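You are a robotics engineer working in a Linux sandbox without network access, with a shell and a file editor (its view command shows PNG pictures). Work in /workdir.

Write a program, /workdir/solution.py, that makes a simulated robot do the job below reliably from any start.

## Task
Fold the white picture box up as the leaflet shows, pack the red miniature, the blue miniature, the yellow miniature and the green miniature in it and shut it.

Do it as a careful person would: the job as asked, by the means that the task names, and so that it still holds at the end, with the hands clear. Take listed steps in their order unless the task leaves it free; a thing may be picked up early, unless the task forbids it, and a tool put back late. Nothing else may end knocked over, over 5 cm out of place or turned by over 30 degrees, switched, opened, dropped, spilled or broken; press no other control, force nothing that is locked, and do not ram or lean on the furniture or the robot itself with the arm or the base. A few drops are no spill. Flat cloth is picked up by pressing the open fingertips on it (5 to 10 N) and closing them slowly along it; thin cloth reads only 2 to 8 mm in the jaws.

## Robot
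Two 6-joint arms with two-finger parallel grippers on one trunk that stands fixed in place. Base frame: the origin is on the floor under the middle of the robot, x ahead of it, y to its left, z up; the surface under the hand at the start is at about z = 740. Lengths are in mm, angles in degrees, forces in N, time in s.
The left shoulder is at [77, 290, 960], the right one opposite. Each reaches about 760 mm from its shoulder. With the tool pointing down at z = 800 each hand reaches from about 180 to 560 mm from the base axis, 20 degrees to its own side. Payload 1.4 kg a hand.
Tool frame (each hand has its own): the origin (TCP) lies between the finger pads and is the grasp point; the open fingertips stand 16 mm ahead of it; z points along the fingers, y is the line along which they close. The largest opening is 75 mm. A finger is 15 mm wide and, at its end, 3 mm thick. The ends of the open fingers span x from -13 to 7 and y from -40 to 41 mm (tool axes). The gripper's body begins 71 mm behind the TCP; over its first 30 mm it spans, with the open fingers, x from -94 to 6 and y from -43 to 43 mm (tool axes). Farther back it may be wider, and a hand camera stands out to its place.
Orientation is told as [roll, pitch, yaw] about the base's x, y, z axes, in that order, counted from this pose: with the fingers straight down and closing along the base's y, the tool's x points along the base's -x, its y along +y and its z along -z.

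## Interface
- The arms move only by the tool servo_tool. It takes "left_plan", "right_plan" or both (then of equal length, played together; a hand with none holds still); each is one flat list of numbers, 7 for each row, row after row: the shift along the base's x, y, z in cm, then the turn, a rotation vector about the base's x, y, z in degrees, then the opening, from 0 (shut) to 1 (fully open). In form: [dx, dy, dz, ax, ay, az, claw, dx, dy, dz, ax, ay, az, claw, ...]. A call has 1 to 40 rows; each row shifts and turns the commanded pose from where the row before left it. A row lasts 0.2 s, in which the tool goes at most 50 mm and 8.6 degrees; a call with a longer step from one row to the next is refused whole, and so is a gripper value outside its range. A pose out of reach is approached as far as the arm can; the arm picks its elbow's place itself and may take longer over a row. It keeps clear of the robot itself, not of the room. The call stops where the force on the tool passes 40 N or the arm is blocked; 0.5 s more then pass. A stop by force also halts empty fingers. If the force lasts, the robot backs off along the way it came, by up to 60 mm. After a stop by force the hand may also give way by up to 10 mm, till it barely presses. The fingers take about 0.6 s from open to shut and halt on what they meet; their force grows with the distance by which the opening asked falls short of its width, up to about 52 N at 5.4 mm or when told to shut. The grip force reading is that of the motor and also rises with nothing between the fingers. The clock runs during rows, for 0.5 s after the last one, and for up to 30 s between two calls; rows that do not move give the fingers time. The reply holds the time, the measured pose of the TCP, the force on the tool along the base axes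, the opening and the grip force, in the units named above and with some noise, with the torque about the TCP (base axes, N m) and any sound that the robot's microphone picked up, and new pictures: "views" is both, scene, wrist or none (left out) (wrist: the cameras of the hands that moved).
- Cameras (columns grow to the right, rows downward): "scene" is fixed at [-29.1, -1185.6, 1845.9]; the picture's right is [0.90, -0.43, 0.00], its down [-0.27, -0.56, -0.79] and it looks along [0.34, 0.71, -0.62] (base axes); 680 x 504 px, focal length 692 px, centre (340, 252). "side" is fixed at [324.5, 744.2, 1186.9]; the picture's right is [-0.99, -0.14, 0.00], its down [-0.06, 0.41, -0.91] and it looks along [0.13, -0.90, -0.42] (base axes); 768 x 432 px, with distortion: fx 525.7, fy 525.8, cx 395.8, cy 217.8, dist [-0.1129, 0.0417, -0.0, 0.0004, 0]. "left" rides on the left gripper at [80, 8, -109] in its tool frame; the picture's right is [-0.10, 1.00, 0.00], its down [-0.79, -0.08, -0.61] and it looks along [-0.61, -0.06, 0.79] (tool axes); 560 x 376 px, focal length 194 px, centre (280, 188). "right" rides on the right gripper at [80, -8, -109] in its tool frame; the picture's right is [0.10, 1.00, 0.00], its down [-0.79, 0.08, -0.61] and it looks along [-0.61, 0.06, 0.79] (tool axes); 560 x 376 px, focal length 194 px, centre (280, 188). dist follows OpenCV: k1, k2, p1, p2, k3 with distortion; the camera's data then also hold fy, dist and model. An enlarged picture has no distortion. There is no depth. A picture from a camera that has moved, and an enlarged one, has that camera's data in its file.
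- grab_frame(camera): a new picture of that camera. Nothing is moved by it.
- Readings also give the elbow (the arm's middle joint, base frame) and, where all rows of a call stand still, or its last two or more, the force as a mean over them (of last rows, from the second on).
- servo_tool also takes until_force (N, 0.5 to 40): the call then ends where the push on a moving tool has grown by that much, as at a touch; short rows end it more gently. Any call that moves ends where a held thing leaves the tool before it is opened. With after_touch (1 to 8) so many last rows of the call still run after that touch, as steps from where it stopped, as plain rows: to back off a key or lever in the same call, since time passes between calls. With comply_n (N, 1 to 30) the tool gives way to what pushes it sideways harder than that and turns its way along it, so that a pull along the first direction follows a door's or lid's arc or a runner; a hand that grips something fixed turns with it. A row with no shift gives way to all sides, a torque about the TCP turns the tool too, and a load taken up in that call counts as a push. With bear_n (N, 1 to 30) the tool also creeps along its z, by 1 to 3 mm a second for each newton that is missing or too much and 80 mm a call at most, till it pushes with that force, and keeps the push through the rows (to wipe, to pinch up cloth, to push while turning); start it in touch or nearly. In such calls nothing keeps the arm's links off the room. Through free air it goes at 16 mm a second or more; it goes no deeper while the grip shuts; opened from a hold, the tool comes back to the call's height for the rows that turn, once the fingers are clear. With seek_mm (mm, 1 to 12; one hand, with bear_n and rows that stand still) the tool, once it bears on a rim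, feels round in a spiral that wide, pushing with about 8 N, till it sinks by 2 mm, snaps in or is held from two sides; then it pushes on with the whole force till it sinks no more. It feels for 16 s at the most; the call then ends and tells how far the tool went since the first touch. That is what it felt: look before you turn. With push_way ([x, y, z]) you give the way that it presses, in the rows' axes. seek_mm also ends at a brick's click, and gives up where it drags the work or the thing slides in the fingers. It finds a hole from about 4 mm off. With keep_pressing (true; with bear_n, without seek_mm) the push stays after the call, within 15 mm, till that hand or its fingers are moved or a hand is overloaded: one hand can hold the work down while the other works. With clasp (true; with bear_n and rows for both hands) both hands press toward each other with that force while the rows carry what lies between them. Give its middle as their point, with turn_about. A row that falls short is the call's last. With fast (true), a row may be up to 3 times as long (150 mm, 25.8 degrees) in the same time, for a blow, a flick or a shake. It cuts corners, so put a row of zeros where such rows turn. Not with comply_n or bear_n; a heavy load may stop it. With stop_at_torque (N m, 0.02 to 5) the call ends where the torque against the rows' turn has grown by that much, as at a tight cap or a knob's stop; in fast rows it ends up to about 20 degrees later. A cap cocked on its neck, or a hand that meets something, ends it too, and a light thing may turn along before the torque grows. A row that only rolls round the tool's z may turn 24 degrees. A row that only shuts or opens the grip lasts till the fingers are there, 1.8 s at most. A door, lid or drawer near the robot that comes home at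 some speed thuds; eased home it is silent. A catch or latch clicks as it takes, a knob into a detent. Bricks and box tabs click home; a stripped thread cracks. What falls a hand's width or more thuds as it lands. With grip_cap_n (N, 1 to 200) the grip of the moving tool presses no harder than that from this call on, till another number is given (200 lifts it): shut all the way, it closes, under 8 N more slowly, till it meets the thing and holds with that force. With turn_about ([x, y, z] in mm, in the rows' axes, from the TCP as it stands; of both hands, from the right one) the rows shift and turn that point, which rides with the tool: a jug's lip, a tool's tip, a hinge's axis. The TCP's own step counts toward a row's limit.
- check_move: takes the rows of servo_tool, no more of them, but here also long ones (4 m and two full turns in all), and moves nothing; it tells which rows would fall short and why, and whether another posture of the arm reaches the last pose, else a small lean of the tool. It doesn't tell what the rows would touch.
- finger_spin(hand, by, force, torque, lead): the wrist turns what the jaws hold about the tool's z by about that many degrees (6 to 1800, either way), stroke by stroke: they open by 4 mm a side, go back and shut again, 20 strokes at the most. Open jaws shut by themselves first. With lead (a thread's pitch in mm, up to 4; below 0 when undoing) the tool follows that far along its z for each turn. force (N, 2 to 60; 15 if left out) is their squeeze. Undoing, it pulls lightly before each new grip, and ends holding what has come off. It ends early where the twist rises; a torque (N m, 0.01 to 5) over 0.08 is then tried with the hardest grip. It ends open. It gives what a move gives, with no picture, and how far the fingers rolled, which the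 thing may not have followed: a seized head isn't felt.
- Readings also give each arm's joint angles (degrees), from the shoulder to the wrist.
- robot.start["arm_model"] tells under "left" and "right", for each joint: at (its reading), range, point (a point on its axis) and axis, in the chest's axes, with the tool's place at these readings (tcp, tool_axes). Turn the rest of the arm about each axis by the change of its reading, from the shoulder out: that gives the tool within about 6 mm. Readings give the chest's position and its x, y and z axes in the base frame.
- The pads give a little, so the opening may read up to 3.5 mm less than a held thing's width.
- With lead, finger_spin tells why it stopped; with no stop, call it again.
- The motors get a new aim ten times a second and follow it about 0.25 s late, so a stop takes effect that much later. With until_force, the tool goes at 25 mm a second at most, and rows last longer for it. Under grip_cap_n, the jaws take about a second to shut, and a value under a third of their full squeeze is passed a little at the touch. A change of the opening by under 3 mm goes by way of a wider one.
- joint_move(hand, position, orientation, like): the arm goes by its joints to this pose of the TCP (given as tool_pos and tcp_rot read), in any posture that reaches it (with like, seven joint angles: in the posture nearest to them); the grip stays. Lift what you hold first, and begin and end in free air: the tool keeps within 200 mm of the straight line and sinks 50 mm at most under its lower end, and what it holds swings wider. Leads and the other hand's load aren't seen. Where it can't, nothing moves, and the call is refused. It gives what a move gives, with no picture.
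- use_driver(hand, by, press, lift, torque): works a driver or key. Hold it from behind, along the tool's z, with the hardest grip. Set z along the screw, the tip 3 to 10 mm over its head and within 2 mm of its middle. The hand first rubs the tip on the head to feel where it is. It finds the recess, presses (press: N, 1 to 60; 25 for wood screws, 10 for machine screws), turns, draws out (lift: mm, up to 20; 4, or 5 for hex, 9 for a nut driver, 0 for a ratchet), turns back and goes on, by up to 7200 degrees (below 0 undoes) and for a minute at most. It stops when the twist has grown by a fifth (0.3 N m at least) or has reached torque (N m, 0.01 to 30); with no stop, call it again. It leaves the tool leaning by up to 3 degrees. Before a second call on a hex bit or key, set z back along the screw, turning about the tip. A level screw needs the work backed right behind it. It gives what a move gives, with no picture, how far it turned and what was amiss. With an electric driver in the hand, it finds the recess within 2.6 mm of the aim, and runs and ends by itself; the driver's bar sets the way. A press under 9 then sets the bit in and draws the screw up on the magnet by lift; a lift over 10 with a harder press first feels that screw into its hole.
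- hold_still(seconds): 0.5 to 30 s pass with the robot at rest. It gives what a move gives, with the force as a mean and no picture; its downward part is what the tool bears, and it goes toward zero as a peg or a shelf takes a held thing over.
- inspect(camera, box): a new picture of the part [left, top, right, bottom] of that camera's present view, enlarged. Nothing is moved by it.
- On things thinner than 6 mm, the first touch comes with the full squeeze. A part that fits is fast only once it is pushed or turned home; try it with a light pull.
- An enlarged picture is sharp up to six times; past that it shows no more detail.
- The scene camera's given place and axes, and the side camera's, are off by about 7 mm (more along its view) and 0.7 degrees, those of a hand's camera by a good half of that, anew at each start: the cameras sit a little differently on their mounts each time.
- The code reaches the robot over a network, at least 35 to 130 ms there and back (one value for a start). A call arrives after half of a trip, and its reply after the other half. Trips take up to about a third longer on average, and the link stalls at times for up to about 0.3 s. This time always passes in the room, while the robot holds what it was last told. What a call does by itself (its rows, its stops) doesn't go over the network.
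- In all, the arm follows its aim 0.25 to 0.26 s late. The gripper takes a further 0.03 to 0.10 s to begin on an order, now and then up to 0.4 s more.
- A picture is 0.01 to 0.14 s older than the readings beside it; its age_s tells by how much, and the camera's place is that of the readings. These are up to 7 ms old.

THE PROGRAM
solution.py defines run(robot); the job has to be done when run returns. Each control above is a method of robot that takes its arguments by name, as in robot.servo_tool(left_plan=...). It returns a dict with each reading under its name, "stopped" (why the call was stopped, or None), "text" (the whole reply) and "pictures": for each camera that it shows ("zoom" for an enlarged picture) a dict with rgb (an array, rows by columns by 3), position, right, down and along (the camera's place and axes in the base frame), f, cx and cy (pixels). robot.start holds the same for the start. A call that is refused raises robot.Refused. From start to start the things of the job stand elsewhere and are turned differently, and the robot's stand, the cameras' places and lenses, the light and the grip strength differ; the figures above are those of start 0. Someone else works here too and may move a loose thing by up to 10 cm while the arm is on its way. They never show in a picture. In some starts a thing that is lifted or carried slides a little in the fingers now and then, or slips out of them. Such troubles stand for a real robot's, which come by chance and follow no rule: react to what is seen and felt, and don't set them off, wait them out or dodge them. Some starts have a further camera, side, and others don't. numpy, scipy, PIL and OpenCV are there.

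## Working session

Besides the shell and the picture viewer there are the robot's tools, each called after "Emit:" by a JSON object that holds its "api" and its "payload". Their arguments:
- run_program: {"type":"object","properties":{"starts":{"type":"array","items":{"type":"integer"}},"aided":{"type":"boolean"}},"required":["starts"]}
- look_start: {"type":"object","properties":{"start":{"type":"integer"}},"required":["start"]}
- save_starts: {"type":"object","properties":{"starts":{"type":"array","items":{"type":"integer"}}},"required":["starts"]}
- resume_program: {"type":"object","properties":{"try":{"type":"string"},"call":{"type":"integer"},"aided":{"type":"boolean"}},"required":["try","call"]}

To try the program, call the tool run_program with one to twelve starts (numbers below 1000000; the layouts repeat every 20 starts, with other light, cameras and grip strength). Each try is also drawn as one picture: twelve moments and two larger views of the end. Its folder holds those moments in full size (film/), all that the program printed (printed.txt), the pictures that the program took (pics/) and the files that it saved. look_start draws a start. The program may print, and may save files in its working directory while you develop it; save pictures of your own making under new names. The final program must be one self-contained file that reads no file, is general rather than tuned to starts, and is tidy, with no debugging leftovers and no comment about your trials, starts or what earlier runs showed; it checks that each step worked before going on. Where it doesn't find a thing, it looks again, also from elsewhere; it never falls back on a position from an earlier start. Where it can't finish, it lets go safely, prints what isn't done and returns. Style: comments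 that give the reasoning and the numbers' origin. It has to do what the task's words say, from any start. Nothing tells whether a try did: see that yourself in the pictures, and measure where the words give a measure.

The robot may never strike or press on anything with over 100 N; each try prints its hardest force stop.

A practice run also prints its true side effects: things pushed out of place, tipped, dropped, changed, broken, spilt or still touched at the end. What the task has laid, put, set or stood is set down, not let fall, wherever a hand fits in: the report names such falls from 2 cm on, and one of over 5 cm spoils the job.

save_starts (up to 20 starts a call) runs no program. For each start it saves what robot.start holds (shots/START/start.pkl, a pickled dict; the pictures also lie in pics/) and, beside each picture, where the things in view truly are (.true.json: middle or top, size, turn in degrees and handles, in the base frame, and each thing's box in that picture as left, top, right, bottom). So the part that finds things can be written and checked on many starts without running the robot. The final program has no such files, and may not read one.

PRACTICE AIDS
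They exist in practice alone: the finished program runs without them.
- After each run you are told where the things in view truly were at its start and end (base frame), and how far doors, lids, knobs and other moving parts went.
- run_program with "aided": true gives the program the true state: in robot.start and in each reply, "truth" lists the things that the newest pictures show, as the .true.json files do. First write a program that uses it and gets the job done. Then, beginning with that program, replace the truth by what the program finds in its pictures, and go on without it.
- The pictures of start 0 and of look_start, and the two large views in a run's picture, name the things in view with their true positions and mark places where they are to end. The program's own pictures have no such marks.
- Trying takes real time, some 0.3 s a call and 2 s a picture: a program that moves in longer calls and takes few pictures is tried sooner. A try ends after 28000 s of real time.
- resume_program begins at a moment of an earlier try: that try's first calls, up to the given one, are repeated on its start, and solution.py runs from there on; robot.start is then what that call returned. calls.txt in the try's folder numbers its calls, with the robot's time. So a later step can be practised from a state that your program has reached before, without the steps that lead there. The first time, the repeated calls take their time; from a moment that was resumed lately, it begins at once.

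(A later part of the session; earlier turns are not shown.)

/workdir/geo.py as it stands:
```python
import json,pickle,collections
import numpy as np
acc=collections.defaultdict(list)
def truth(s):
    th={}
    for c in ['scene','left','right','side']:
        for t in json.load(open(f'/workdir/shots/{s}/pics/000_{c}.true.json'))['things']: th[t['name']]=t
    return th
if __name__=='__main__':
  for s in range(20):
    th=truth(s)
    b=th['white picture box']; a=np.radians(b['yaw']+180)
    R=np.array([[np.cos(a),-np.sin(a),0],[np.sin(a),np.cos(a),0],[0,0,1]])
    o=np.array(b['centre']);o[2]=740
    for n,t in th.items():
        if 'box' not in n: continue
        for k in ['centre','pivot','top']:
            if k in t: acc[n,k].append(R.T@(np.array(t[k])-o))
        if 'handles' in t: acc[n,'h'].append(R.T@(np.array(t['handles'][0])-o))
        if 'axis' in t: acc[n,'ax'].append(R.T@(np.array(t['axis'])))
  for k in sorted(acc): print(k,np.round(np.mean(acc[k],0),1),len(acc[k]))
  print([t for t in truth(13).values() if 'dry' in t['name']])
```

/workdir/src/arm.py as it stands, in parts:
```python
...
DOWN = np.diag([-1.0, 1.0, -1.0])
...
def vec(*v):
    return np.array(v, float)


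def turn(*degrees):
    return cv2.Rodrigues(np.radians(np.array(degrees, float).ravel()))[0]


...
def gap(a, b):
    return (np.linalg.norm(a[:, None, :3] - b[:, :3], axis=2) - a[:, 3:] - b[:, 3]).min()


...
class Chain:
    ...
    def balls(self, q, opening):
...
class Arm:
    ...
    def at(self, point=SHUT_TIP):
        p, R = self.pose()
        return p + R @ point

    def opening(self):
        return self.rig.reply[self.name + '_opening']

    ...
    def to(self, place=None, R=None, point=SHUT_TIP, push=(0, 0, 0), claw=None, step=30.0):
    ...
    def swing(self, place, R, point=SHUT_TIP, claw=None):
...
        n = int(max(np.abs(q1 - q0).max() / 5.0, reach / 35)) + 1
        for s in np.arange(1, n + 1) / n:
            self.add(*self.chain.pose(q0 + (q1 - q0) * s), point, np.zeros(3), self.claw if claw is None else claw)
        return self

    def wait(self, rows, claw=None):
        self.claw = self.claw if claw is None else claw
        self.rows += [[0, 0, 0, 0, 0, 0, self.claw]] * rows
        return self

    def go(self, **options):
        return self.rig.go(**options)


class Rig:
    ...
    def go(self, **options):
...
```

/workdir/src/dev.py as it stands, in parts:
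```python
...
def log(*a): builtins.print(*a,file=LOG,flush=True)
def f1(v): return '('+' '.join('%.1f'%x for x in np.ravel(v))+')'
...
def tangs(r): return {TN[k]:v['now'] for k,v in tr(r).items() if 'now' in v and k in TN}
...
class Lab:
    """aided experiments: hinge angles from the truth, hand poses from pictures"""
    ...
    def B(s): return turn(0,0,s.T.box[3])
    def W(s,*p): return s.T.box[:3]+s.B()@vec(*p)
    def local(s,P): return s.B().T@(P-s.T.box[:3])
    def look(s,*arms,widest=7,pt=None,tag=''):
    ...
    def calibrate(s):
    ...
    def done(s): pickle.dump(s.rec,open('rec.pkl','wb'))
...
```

Emit:
{"api": "run_program", "payload": {"starts": [5], "aided": true}}

```text
start 5: the program ran to its end; ended at 45 s after 35 calls; force stops 1, the hardest at 40 N; side effects: none; picture: runs/023_start5/film.png
truly, at the start (base frame, mm): white picture box middle [312.0, 2.0, 741.0], turned -174.0 degrees; red miniature middle [540.0, 29.0, 754.0], turned -92.0 degrees; white picture box inside top [312.0, 1.0, 743.0], turned -174.0 degrees; blue miniature middle [533.0, -53.0, 754.0], turned -97.0 degrees; yellow miniature middle [526.0, -135.0, 754.0], turned -94.0 degrees; green miniature middle [519.0, -216.0, 754.0], turned -98.0 degrees; white picture box front wall middle [299.0, 118.0, 741.0], turned to -0.0 degrees (shut 90.0, open 0.0); white picture box lid middle [336.0, -224.0, 741.0], turned to 0.0 degrees (shut 90.0, open 0.0); white picture box wall top middle [297.0, 141.0, 741.0], turned to 0.0 degrees (shut 90.0, open 0.0); white picture box inner wall middle [294.0, 163.0, 741.0], turned to 0.0 degrees (shut 90.0, open 0.0); white picture box left lid wing middle [438.0, -215.0, 741.0], turned to 0.0 degrees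 (shut 90.0, open 0.0); white picture box left front ear middle [409.0, 131.0, 741.0], turned to 0.0 degrees (shut 90.0, open 0.0); white picture box lid flap middle [348.0, -330.0, 741.0], turned to 0.0 degrees (shut 90.0, open 0.0); white picture box back wall middle [324.0, -113.0, 741.0], turned to -0.0 degrees (shut 90.0, open 0.0); white picture box right lid wing middle [235.0, -237.0, 741.0], turned to 0.0 degrees (shut 90.0, open 0.0); white picture box right front ear middle [189.0, 107.0, 741.0], turned to 0.0 degrees (shut 90.0, open 0.0)
truly, at the end (base frame, mm): white picture box middle [303.0, -2.0, 741.0], turned -173.0 degrees; red miniature middle [540.0, 29.0, 754.0], turned -92.0 degrees; white picture box inside top [303.0, -3.0, 743.0], turned -173.0 degrees; blue miniature middle [533.0, -53.0, 754.0], turned -97.0 degrees; yellow miniature middle [526.0, -135.0, 754.0], turned -94.0 degrees; green miniature middle [519.0, -216.0, 754.0], turned -98.0 degrees; white picture box left side middle [413.0, 12.0, 742.0], turned to 1.1 degrees (shut 90.0, open 0.0); white picture box left back ear middle [427.0, -103.0, 742.0], turned to 0.1 degrees (shut 90.0, open 0.0); white picture box left front ear middle [398.0, 129.0, 742.0], turned to 0.3 degrees (shut 90.0, open 0.0); white picture box front wall middle [288.0, 114.0, 742.0], turned to 0.7 degrees (shut 90.0, open 0.0); white picture box back wall middle [317.0, -117.0, 741.0], turned to -0.0 degrees (shut 90.0, open 0.0); drying board middle [529.0, -94.0, 743.0], turned -95.0 degrees; white picture box lid flap middle [343.0, -333.0, 741.0], turned to 0.0 degrees (shut 90.0, open 0.0); white picture box wall top middle [286.0, 137.0, 742.0], turned to -0.0 degrees (shut 90.0, open 0.0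); white picture box inner wall middle [283.0, 159.0, 742.0], turned to -0.0 degrees (shut 90.0, open 0.0); white picture box lid middle [330.0, -227.0, 741.0], turned to 0.0 degrees (shut 90.0, open 0.0)
truly, parts that move: white picture box front wall turns from 90 (shut) to 0 (open) degrees: -0 at the start, -0 to 0.7 on the way, 0.7 at the end; white picture box lid turns from 90 (shut) to 0 (open) degrees: 0 at the start, -0.2 to 0 on the way, 0 at the end; white picture box wall top turns from 90 (shut) to 0 (open) degrees: 0 at the start, 0 to 0 on the way, -0 at the end; white picture box inner wall turns from 90 (shut) to 0 (open) degrees: 0 at the start, 0 to 0 on the way, -0 at the end; white picture box left lid wing turns from 90 (shut) to 0 (open) degrees: 0 at the start, 0 to 0 on the way, 0 at the end; white picture box left front ear turns from 90 (shut) to 0 (open) degrees: 0 at the start, 0 to 0.3 on the way, 0.3 at the end; white picture box lid flap turns from 90 (shut) to 0 (open) degrees: 0 at the start, 0 to 0 on the way, 0 at the end; white picture box back wall turns from 90 (shut) to 0 (open) degrees: -0 at the start, -0 to 0.2 on the way, -0 at the end
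```

```bash
cd /workdir; cat > lg <<'E'
#!/bin/bash
tail -n +${2:-4} $(/workdir/last $1)/log.txt | grep -v zoom | sed -E 's/ fit [0-9]+\/[0-9]+ \([^)]*\)//; s/ 74[0-9]\.0\)/)/' | sed ':a;N;$!ba;s/\n      / /g'
E
chmod +x lg; ./lg 5
```

```text
v06 hover l tip (58.6 -0.1 16.8) op 75.0 F (-0.3 0.4 2.1) |  box (312.0 2.0) 6.0 t0 B (134.5 -0.1 13.9) grip 0.1 tq [0.01, 0.09, 0.03]
v07 pressed l tip (57.1 0.0 -0.3) op 74.8 F (-0.8 1.5 29.0) |  box (312.0 2.0) 6.0 t0 B (132.8 -0.1 -3.5) grip 0.1 tq [0.09, 0.42, 0.0]
v08 pinched l tip (57.2 -0.1 0.7) op 72.0 F (-2.3 1.4 29.8) |  box (313.0 2.0) 6.0 t0 B (130.2 -0.1 -2.3) grip 17.1 tq [0.09, 0.7, -0.03]
v09 roll2 l tip (57.0 -0.2 2.1) op 71.6 F (1.8 -1.1 25.6) | side+=6 box (313.0 2.0) 6.0 t0 B (129.6 -0.2 3.9) grip 16.7 tq [0.1, 1.19, -0.14]
v10 roll4 l tip (57.1 -0.2 2.3) op 71.2 F (-0.3 2.1 25.8) | side+=10 box (313.0 2.0) 6.0 t0 B (129.2 -0.2 6.7) grip 17.1 tq [0.13, 1.14, -0.07]
v11 roll6 l tip (57.2 -0.2 2.4) op 64.6 F (1.4 0.4 23.9) |  box (313.0 2.0) 6.0 t0 B (122.6 0.2 8.0) grip 0.1 tq [0.11, 0.8, -0.07]
v12 up l tip (48.2 -2.1 58.9) op 74.4 F (-0.9 2.2 -1.5) |  box (313.0 2.0) 6.0 t0 B (123.2 -2.2 66.8) grip 0.0 tq [-0.04, -0.04, -0.05]
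v13 hover l tip (59.6 -0.6 16.6) op 74.4 F (1.6 -3.7 0.5) |  box (313.0 2.0) 6.0 t0 B (134.9 -0.5 13.7) grip 0.2 tq [0.08, 0.02, 0.06]
v14 pressed l tip (60.7 1.1 -8.0) op 74.4 F (-2.0 2.6 32.1) |  box (313.0 2.0) 6.0 t0 B (136.0 1.3 -11.1) grip 0.0 tq [0.08, 0.46, 0.02]
  >> stopped in row 1 (left hand): the force on the tool passed its limit at 40 N (the readings are from after the stop); the commanded pose is now the measured one
v15 pinched l tip (59.9 1.1 3.1) op 69.4 F (1.9 -2.1 4.5) |  box (313.0 3.0) 6.0 t0 B (130.3 0.8 0.4) grip 0.0 tq [0.03, -0.06, 0.04]
v16 roll2 l tip (80.0 0.7 -2.7) op 37.4 F (0.8 -0.8 32.2) | side+=1 box (304.0 -1.0) 7.0 t0 B (118.4 1.8 -0.7) grip 0.0 tq [0.2, 0.82, 0.02]
v17 roll4 l tip (78.6 1.0 -3.7) op 37.2 F (0.6 1.5 31.3) | side+=1 box (304.0 -1.0) 7.0 t0 B (116.7 2.1 -1.5) grip 0.1 tq [0.13, 0.63, 0.08]
v18 up l tip (67.0 2.6 42.4) op 75.0 F (0.4 1.2 -2.0) | side+=1 box (303.0 -2.0) 7.0 t0 B (142.7 -0.1 48.0) grip 0.0 tq [0.02, -0.1, 0.0]
```

```bash
cd /workdir
cat > src/e.py <<'E'
def run(robot):
    s=Lab(robot); s.calibrate(); L,Rt,g,W=s.L,s.R,s.g,s.W
    def ang(a,name):
        r=robot.inspect(camera=a.name,box=[100,20,460,260]); return tangs(r).get(name,0)
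    if s.T.box[0]<380:
      Rt.swing(vec(300,-350,900),DOWN)
      Rl=lambda roll:s.B()@turn(0,0,-90)@turn(roll,0,0)@DOWN
      A=lambda op=75:vec(0,-op/2-1,16)
      for cap in (8,16,30,45):
        L.swing(W(58,0,60),Rl(-2.5),A(),claw=1).go(grip_cap_n=200); s.look(L,pt=A())
        L.to(W(58,0,14),point=A()).to(W(58,0,3),Rl(-2.5),point=A(),step=3).to(point=vec(0,-28,16),push=(0,0,-27)).go()
        L.wait(1,claw=.75).go(grip_cap_n=cap); o=[]
        for roll in range(-1,16):
            op=L.opening()
            L.to(R=Rl(roll),point=A(op),push=(0,0,-27),step=2).go(); a=ang(L,'side+'); o.append('%d:%.1f op%.1f g%.0f t%.2f'%(roll,a,L.opening(),g.reply['left_grasp_force'],g.reply['left_wrist_torque'][1]))
            if L.opening()<60: break
        log('cap',cap,' | '.join(o))
        L.to(step=3,claw=1).to(L.at()+vec(0,0,60)).go()
    else:
      P=vec(0,-37.5,16)
      Rt.swing(vec(300,-350,900),DOWN)
      Rh=s.B()@turn(-30,-10,0)@turn(0,0,-90)@DOWN
      L.swing(W(-30,0,60),Rh,claw=0).go(); s.look(L)
      L.to(W(-30,0,12)).to(W(-30,0,2),step=3).to(push=(0,0,-28)).go()
      for tilt,F in ((45,6),(25,6),(10,6),(45,12),(25,12)):
        Rl=s.B()@turn(0,0,-90)@turn(tilt,0,0)@DOWN
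        Rt.swing(W(-145,-20,60),Rl,P,claw=1); log('gap',gap(L.chain.balls(L.q,0),Rt.chain.balls(Rt.q,75)))
        Rt.to(W(-140,-20,12),point=P).go(); s.look(Rt,pt=P); log('gap',gap(L.chain.balls(L.q,0),Rt.chain.balls(Rt.q,75)))
        Rt.to(W(-136,-20,0),point=P,step=3,push=(0,0,-2)).go()
        Rt.to(W(-130,-20,0),point=P,step=2,push=s.B()@(F,0,-1)).go(); o=[]
        for th in range(4,40,3):
            a=np.radians(th); Rt.to(W(-91.5-39*np.cos(a),-20,39*np.sin(a)),point=P,step=2,push=s.B()@(F,0,2)).go()
            a=ang(Rt,'side-'); p=s.local(Rt.at(P)); o.append('%.1f %s F%s'%(a,f1(p[::2]),f1((s.B().T@g.reply['right_force'])[::2])))
            if p[0]>-115 and a<5: break
        log('tilt',tilt,'F',F,' | '.join(o))
        Rt.to(W(-150,-20,30),point=P).go(); a=ang(Rt,'side-'); log('free',a)
        if a>5: break
    s.done()
E
./mk 16; grep gap /tmp/dry/log.txt; ./mk 5
```

```text
  File "/workdir/solution.py", line 173, in posture
    return self.chain.inverse(p, R)
           ~~~~~~~~~~~~~~~~~~^^^^^^
  File "/workdir/solution.py", line 84, in inverse
    raise Unreachable('joints %s' % np.round(q))
<run_path>.Unreachable: joints [ 65.  24. 124.  13. 132. 153.]
dry ok
```

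```bash
cd /workdir; ls; wc -l src/*.py
```

```text
dry.py
geo.py
last
lg
mk
mont.py
pics
runs
shots
solution.py
src
start0
  215 src/arm.py
  154 src/box.py
   60 src/dev.py
   38 src/e.py
  147 src/eye.py
   69 src/lib0.py
  683 total
```

```bash
cd /workdir; cat src/arm.py src/dev.py src/e.py mk dry.py
```

```text
import numpy as np
import cv2
from scipy.spatial.transform import Rotation

DOWN = np.diag([-1.0, 1.0, -1.0])
JOINTS = [0, 1, 3, 4, 5, 6]
FRICTION = np.array([0.26, 0.68, 0.48, 0.47, 0.41, 0.35])
SAG = np.array([0.04, -0.40, 0.20, -0.08, -0.06, 0.09])
BACKLASH = np.array([0.15, 0.06, 0.04, 0.06, 0.05, 0.03])
STIFFNESS = np.array([80.0, 80.0, 80.0, 10.0, 10.0, 10.0])
FINGER_BALLS = [(0, 2, 10, 6), (-8, 4, -10, 12), (-13, 10, -42, 19), (-50, 8, -50, 19), (-13, 10, -78, 20),
                (-75, 10, -78, 20)]
HAND_BALLS = [(-45, 0, -85, 34), (-45, 0, -115, 34), (0, 0, -125, 12), (25, 0, -125, 12), (50, 0, -125, 12),
              (85, 0, -118, 22)]
SHUT_TIP = np.array([0.0, 0.0, 16.0])


def vec(*v):
    return np.array(v, float)


def turn(*degrees):
    return cv2.Rodrigues(np.radians(np.array(degrees, float).ravel()))[0]


def turn_of(R):
    return np.degrees(cv2.Rodrigues(R)[0].ravel())


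def gap(a, b):
    return (np.linalg.norm(a[:, None, :3] - b[:, :3], axis=2) - a[:, 3:] - b[:, 3]).min()


class Unreachable(Exception):
    pass


class Chain:
    def __init__(self, model, chest):
        self.at = np.array(model['at'])[JOINTS]
        self.points = np.array(model['point'])[JOINTS] + chest
        axes = np.array(model['axis'])[JOINTS]
        self.axes = axes / np.linalg.norm(axes, axis=1)[:, None]
        self.limits = np.array(model['range'])[JOINTS]
        self.tcp = np.array(model['tcp']) + chest
        self.tool = Rotation.from_matrix(np.array(model['tool_axes']).T).as_matrix()
        self.wrist = self.tool.T @ (self.points[4] - self.tcp)

    def frames(self, q):
        R, t = np.eye(3), np.zeros(3)
        axes, points = np.empty((6, 3)), np.empty((6, 3))
        for i in range(6):
            axes[i], points[i] = R @ self.axes[i], R @ self.points[i] + t
            R = R @ turn(self.axes[i] * (q[i] - self.at[i]))
            t = points[i] - R @ self.points[i]
        return R @ self.tcp + t, R @ self.tool, axes, points

    def pose(self, q):
        return self.frames(q)[:2]

    def solve(self, p, R, q):
        q = np.array(q, float)
        for _ in range(40):
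            now, Rnow, axes, points = self.frames(q)
            miss = np.r_[p - now, np.radians(turn_of(R @ Rnow.T)) * 200]
            if np.abs(miss).max() < 0.02:
                return q
            J = np.vstack([np.cross(axes, now - points).T, axes.T * 200])
            step = np.degrees(np.linalg.solve(J.T @ J + 25 * np.eye(6), J.T @ miss))
            q += step * min(1.0, 25 / np.abs(step).max())
        raise Unreachable('no posture for %s' % np.round(p))

    def inverse(self, p, R):
        wrist = p + R @ self.wrist
        away = wrist - self.points[0]
        home = self.tcp + self.tool @ self.wrist - self.points[0]
        bearing = np.degrees(np.arctan2(away[1], away[0]) - np.arctan2(home[1], home[0]))
        q = vec(self.at[0] + bearing * np.sign(self.axes[0][2]), 30, 70, 60, 90, 0)
        _, R0, axes, _ = self.frames(q)
        q[5] = np.clip(turn_of(R @ R0.T) @ axes[5], -118, 118)
        q = self.solve(p, R, q)
        q[5] = (q[5] + 180) % 360 - 180
        if self.room(q) < 2:
            raise Unreachable('joints %s' % np.round(q))
        return q

    def balls(self, q, opening):
        p, R, _, joints = self.frames(q)
        hand = [(x, side * (opening / 2 + y), z, r) for side in (1, -1) for x, y, z, r in FINGER_BALLS] + HAND_BALLS
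        hand = np.array(hand, float)
        hand[:, :3] = hand[:, :3] @ R.T + p
        arm = [[*joints[4], 47], [*joints[3], 55]]
        arm += [[*(joints[3] + (joints[2] - joints[3]) * s), 38] for s in np.linspace(0.2, 1, 6)]
        return np.vstack([hand, arm])

    def room(self, q):
        return min((q - self.limits[:, 0]).min(), (self.limits[:, 1] - q).min())


class Arm:
    def __init__(self, rig, name):
        self.rig, self.name = rig, name
        self.chain = Chain(rig.reply['arm_model'][name], np.array(rig.reply['chest position']))
        self.claw = min(1.0, rig.reply[name + '_opening'] / 75)
        self.error = lambda q: np.zeros(6)
        self.slip = np.zeros(6)
        self.resync()

    def reading(self):
        r = self.rig.reply
        R = Rotation.from_euler('xyz', r[self.name + '_tcp_rot'], degrees=True).as_matrix() @ DOWN
        return np.array(r[self.name + '_tool_pos']), R

    def joints(self):
        return self.chain.solve(*self.reading(), np.array(self.rig.reply[self.name + '_joint angles'])[JOINTS])

    def true(self, q):
        return q + self.error(q) - BACKLASH * self.slip

    def pose(self):
        return self.chain.pose(self.true(self.joints()))

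    def goal(self):
        return self.chain.pose(self.true(self.q))

    def resync(self):
        self.command = self.reading()
        self.q = self.joints()
        self.push = np.zeros(3)
        self.rows = []

    def at(self, point=SHUT_TIP):
        p, R = self.pose()
        return p + R @ point

    def opening(self):
        return self.rig.reply[self.name + '_opening']

    def add(self, p, R, point, push, claw):
        before = self.true(self.q)
        wanted = self.chain.solve(p, R, before)
        self.slip = np.clip(self.slip + (wanted - before) / 0.12, -1, 1)
        q = self.q + wanted - before
        q += wanted - self.true(q)
        _, _, axes, points = self.chain.frames(q)
        torque = np.cross(axes, p + R @ point - points) @ push / 1000
        aim = q + SAG + FRICTION * self.slip + np.degrees(torque / STIFFNESS)
        if self.chain.room(aim) < 0.5:
            raise Unreachable('%s joints %s' % (self.name, np.round(aim)))
        cp, cR = self.chain.pose(aim)
        shift, swing = cp - self.command[0], turn_of(cR @ self.command[1].T)
        n = int(max(np.linalg.norm(shift) / 48, np.linalg.norm(swing) / 8.4)) + 1
        self.rows += [[*(shift / 10 / n), *(swing / n), claw]] * n
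        self.command, self.q, self.push, self.claw = (cp, cR), q, push, claw

    def to(self, place=None, R=None, point=SHUT_TIP, push=(0, 0, 0), claw=None, step=30.0):
        p0, R0 = self.goal()
        start = p0 + R0 @ point
        place = start if place is None else np.asarray(place, float)
        R = R0 if R is None else R
        swing = turn_of(R @ R0.T)
        push0, push = self.push, np.asarray(push, float)
        n = int(max(np.linalg.norm(place - start) / step, np.linalg.norm(swing) / min(7.0, step),
                    np.linalg.norm(push - push0) / 4)) + 1
        for s in np.arange(1, n + 1) / n:
            Rs = turn(swing * s) @ R0
            self.add(start + (place - start) * s - Rs @ point, Rs, point, push0 + (push - push0) * s,
                     self.claw if claw is None else claw)
        return self

    def posture(self, place, R, point=SHUT_TIP):
        p = np.asarray(place, float) - R @ point
        return self.chain.inverse(p, R)

    def swing(self, place, R, point=SHUT_TIP, claw=None):
        q0, q1 = self.true(self.q), self.posture(place, R, point)
        reach = np.linalg.norm(np.asarray(place) - R @ point - self.goal()[0])
        n = int(max(np.abs(q1 - q0).max() / 5.0, reach / 35)) + 1
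        for s in np.arange(1, n + 1) / n:
            self.add(*self.chain.pose(q0 + (q1 - q0) * s), point, np.zeros(3), self.claw if claw is None else claw)
        return self

    def wait(self, rows, claw=None):
        self.claw = self.claw if claw is None else claw
        self.rows += [[0, 0, 0, 0, 0, 0, self.claw]] * rows
        return self

    def go(self, **options):
        return self.rig.go(**options)


class Rig:
    def __init__(self, robot):
        self.robot, self.reply = robot, robot.start
        self.left, self.right = Arm(self, 'left'), Arm(self, 'right')

    def go(self, **options):
        arms = [a for a in (self.left, self.right) if a.rows]
        n = max([len(a.rows) for a in arms], default=0)
        for a in arms:
            a.wait(n - len(a.rows))
        for first in range(0, n, 40):
            plans = {a.name + '_plan': [float(v) for row in a.rows[first:first + 40] for v in row] for a in arms}
            self.reply = self.robot.servo_tool(**plans, **options)
            self.note(arms)
            if self.reply['stopped']:
                for a in arms:
                    a.resync()
                return False
        for a in arms:
            a.rows = []
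        return True

    def note(self, arms):
        pass
import pickle,builtins
LOG=open('log.txt','w')
def log(*a): builtins.print(*a,file=LOG,flush=True)
def f1(v): return '('+' '.join('%.1f'%x for x in np.ravel(v))+')'
TN={'left side':'side+','right side':'side-','left front ear':'ear+','right front ear':'ear-','left back ear':'heel+','right back ear':'heel-','front wall':'front','wall top':'top','inner wall':'inner','back wall':'back','lid':'lid','left lid wing':'wing+','right lid wing':'wing-','lid flap':'flap'}
def tr(r): return {t['name'].replace('white picture box','').strip():t for t in r.get('truth',[])}
def tangs(r): return {TN[k]:v['now'] for k,v in tr(r).items() if 'now' in v and k in TN}
def angs(r):
    t=tr(r); a=tangs(r)
    return ' '.join('%s=%.0f'%(k,a[k]) for k in BLANK.names if abs(a.get(k,0))>.7)+(' box %s %s t%s'%(f1(t['']['centre']),(t['']['yaw']+360)%360-180,t['']['tilt']) if '' in t else '')
def save(n,rgb): cv2.imwrite(n+'.png',rgb[...,::-1])
def _note(self,arms):
    for l in self.reply['text'].split('\n'):
        if not l.startswith(('time','left_','right_','chest','left joints','right joints','stops so far')): log('  >>',l[:220])
Rig.note=_note
def draw(v,R,t,k=1):
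    im=cv2.resize(v.rgb,None,fx=k,fy=k,interpolation=cv2.INTER_CUBIC)
    keep,P,sl,miss,w=v.edges(R,t,1)
    for u,ww in zip(v.project(P),w): cv2.circle(im,tuple(int(x) for x in np.round((u+.5)*k-.5)),1,(255,0,0) if ww<.4 else (0,0,255),-1)
    return im
class Lab:
    """aided experiments: hinge angles from the truth, hand poses from pictures"""
    def __init__(s,robot):
        s.robot=robot; s.g=Rig(robot); s.L,s.R=s.g.left,s.g.right; s.T=Tracker(s.g); s.n=0; s.rec=[]
        t=tr(robot.start)['']; s.T.box[:]=*t['centre'][:2],740,(t['yaw']+360)%360-180
        s.truth={}
    def B(s): return turn(0,0,s.T.box[3])
    def W(s,*p): return s.T.box[:3]+s.B()@vec(*p)
    def local(s,P): return s.B().T@(P-s.T.box[:3])
    def look(s,*arms,widest=7,pt=None,tag=''):
        shots=[]
        for a in arms:
            r=s.robot.grab_frame(camera=a.name); s.truth.update(tangs(r))
            shots.append(s.T.take(a,r['pictures'][a.name]))
        s.T.expect(1,**s.truth); s.T.loosen(2,1)
        q=s.T.fit(shots,widest) if not DRY else (0,0)
        s.rec.append(dict(shots=[(v.rgb,v.free,v.eye,v.R,v.f,v.centre) for v,_,_ in shots],box=s.T.box.copy(),truth=dict(s.truth),tag=tag))
        for v,a,_ in shots:
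            save('v%02d'%s.n,draw(v,*s.T.frames())); s.n+=1
        a=arms[0]
        log('v%02d'%(s.n-1),tag,a.name[0],'fit %d/%d'%q,f1(s.T.box),'tip',f1(s.local(a.at(SHUT_TIP if pt is None else pt))),'op',a.opening(),'F',f1(s.B().T@s.g.reply[a.name+'_force']),'|',angs(r))
        return r
    def zoom(s,cam,P=None,w=70,tag=''):
        if cam in('left','right'): box=[190,90,430,250]
        else:
            u=View(CAMS[cam]).project(P); box=[int(u[0]-w),int(u[1]-w*.7),int(u[0]+w),int(u[1]+w*.7)]
        r=s.robot.inspect(camera=cam,box=box); s.truth.update(tangs(r)); save('v%02d'%s.n,r['pictures']['zoom']['rgb']); s.n+=1
        log('v%02d'%(s.n-1),tag,'zoom',cam,angs(r))
    def calibrate(s):
        CAMS.update(s.robot.start['pictures'])
        c=s.T.box[:3].copy(); pics={s.L:[],s.R:[]}
        for k,(dx,dy,z,tx,ty,yaw) in enumerate(((40,150,150,-20,0,-20),(90,130,110,-10,-20,-75),(60,130,100,-35,0,30))):
            for a,sg in((s.L,1),(s.R,-1)):
                a.swing(vec(max(c[0]+dx,340),np.clip(c[1]-60,-60,60)+sg*dy,740+z),turn(tx*sg,ty,0)@turn(0,0,yaw*sg)@DOWN,claw=1)
            s.g.go(); s.look(s.L,s.R,widest=14 if k==0 else 7)
            for a,sh in zip((s.L,s.R),s.rec[-1]['shots']): pics[a].append(dict(s.robot.start['pictures'][a.name],rgb=sh[0]))
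        for a in pics: s.T.see_fingers(a,pics[a])
    def done(s): pickle.dump(s.rec,open('rec.pkl','wb'))
CAMS={}
import os; DRY=os.getcwd().startswith('/tmp/dry')
def run(robot):
    s=Lab(robot); s.calibrate(); L,Rt,g,W=s.L,s.R,s.g,s.W
    def ang(a,name):
        r=robot.inspect(camera=a.name,box=[100,20,460,260]); return tangs(r).get(name,0)
    if s.T.box[0]<380:
      Rt.swing(vec(300,-350,900),DOWN)
      Rl=lambda roll:s.B()@turn(0,0,-90)@turn(roll,0,0)@DOWN
      A=lambda op=75:vec(0,-op/2-1,16)
      for cap in (8,16,30,45):
        L.swing(W(58,0,60),Rl(-2.5),A(),claw=1).go(grip_cap_n=200); s.look(L,pt=A())
        L.to(W(58,0,14),point=A()).to(W(58,0,3),Rl(-2.5),point=A(),step=3).to(point=vec(0,-28,16),push=(0,0,-27)).go()
        L.wait(1,claw=.75).go(grip_cap_n=cap); o=[]
        for roll in range(-1,16):
            op=L.opening()
            L.to(R=Rl(roll),point=A(op),push=(0,0,-27),step=2).go(); a=ang(L,'side+'); o.append('%d:%.1f op%.1f g%.0f t%.2f'%(roll,a,L.opening(),g.reply['left_grasp_force'],g.reply['left_wrist_torque'][1]))
            if L.opening()<60: break
        log('cap',cap,' | '.join(o))
        L.to(step=3,claw=1).to(L.at()+vec(0,0,60)).go()
    else:
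      P=vec(0,-37.5,16)
      Rt.swing(vec(300,-350,900),DOWN)
      Rh=s.B()@turn(-30,-10,0)@turn(0,0,-90)@DOWN
      L.swing(W(-30,0,60),Rh,claw=0).go(); s.look(L)
      L.to(W(-30,0,12)).to(W(-30,0,2),step=3).to(push=(0,0,-28)).go()
      for tilt,F in ((45,6),(25,6),(10,6),(45,12),(25,12)):
        Rl=s.B()@turn(0,0,-90)@turn(tilt,0,0)@DOWN
        Rt.swing(W(-145,-20,60),Rl,P,claw=1); log('gap',gap(L.chain.balls(L.q,0),Rt.chain.balls(Rt.q,75)))
        Rt.to(W(-140,-20,12),point=P).go(); s.look(Rt,pt=P); log('gap',gap(L.chain.balls(L.q,0),Rt.chain.balls(Rt.q,75)))
        Rt.to(W(-136,-20,0),point=P,step=3,push=(0,0,-2)).go()
        Rt.to(W(-130,-20,0),point=P,step=2,push=s.B()@(F,0,-1)).go(); o=[]
        for th in range(4,40,3):
            a=np.radians(th); Rt.to(W(-91.5-39*np.cos(a),-20,39*np.sin(a)),point=P,step=2,push=s.B()@(F,0,2)).go()
            a=ang(Rt,'side-'); p=s.local(Rt.at(P)); o.append('%.1f %s F%s'%(a,f1(p[::2]),f1((s.B().T@g.reply['right_force'])[::2])))
            if p[0]>-115 and a<5: break
        log('tilt',tilt,'F',F,' | '.join(o))
        Rt.to(W(-150,-20,30),point=P).go(); a=ang(Rt,'side-'); log('free',a)
        if a>5: break
    s.done()
#!/bin/bash
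cd /workdir; cat src/arm.py src/box.py src/eye.py src/dev.py src/e.py > solution.py; for s in "$@"; do python3 dry.py $s 2>&1 | tail -6; done
"""offline reach check: python3 dry.py START  (a robot that just follows its rows)"""
import pickle,sys,runpy,os,io,contextlib,numpy as np
from scipy.spatial.transform import Rotation as Rot
st=pickle.load(open(f'/workdir/shots/{sys.argv[1]}/start.pkl','rb'))
import geo; st["truth"]=list(geo.truth(int(sys.argv[1])).values())
os.makedirs('/tmp/dry',exist_ok=True); os.chdir('/tmp/dry')
m=runpy.run_path('/workdir/solution.py')
D=np.diag([-1.,1,-1])
class Fake:
    class Refused(Exception): pass
    def __init__(s):
        s.start=st; s.r=dict(st); s.r['pictures']=dict(st['pictures'],zoom=st['pictures']['scene']); s.r['text']=''
        s.ch={h:m['Chain'](st['arm_model'][h],np.array([0,0,960.])) for h in('left','right')}
    def servo_tool(s,**k):
        r=dict(s.r)
        for h in('left','right'):
            if h+'_plan' not in k: continue
            p=np.array(r[h+'_tool_pos']);R=Rot.from_euler('xyz',r[h+'_tcp_rot'],degrees=True).as_matrix()@D
            q=np.array(r[h+'_joint angles'])[[0,1,3,4,5,6]]
            for row in np.reshape(k[h+'_plan'],(-1,7)):
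                p=p+row[:3]*10; R=m['turn'](row[3:6])@R; q=s.ch[h].solve(p,R,q)
            r[h+'_tool_pos']=p.tolist(); r[h+'_tcp_rot']=Rot.from_matrix(R@D).as_euler('xyz',degrees=True).tolist(); r[h+'_joint angles']=np.insert(q,2,0).tolist(); r[h+'_opening']=row[6]*75
        s.r=r; return r
    def __getattr__(s,n): return lambda **k:s.r
with contextlib.redirect_stdout(io.StringIO()): m['run'](Fake())
print('dry ok')
```

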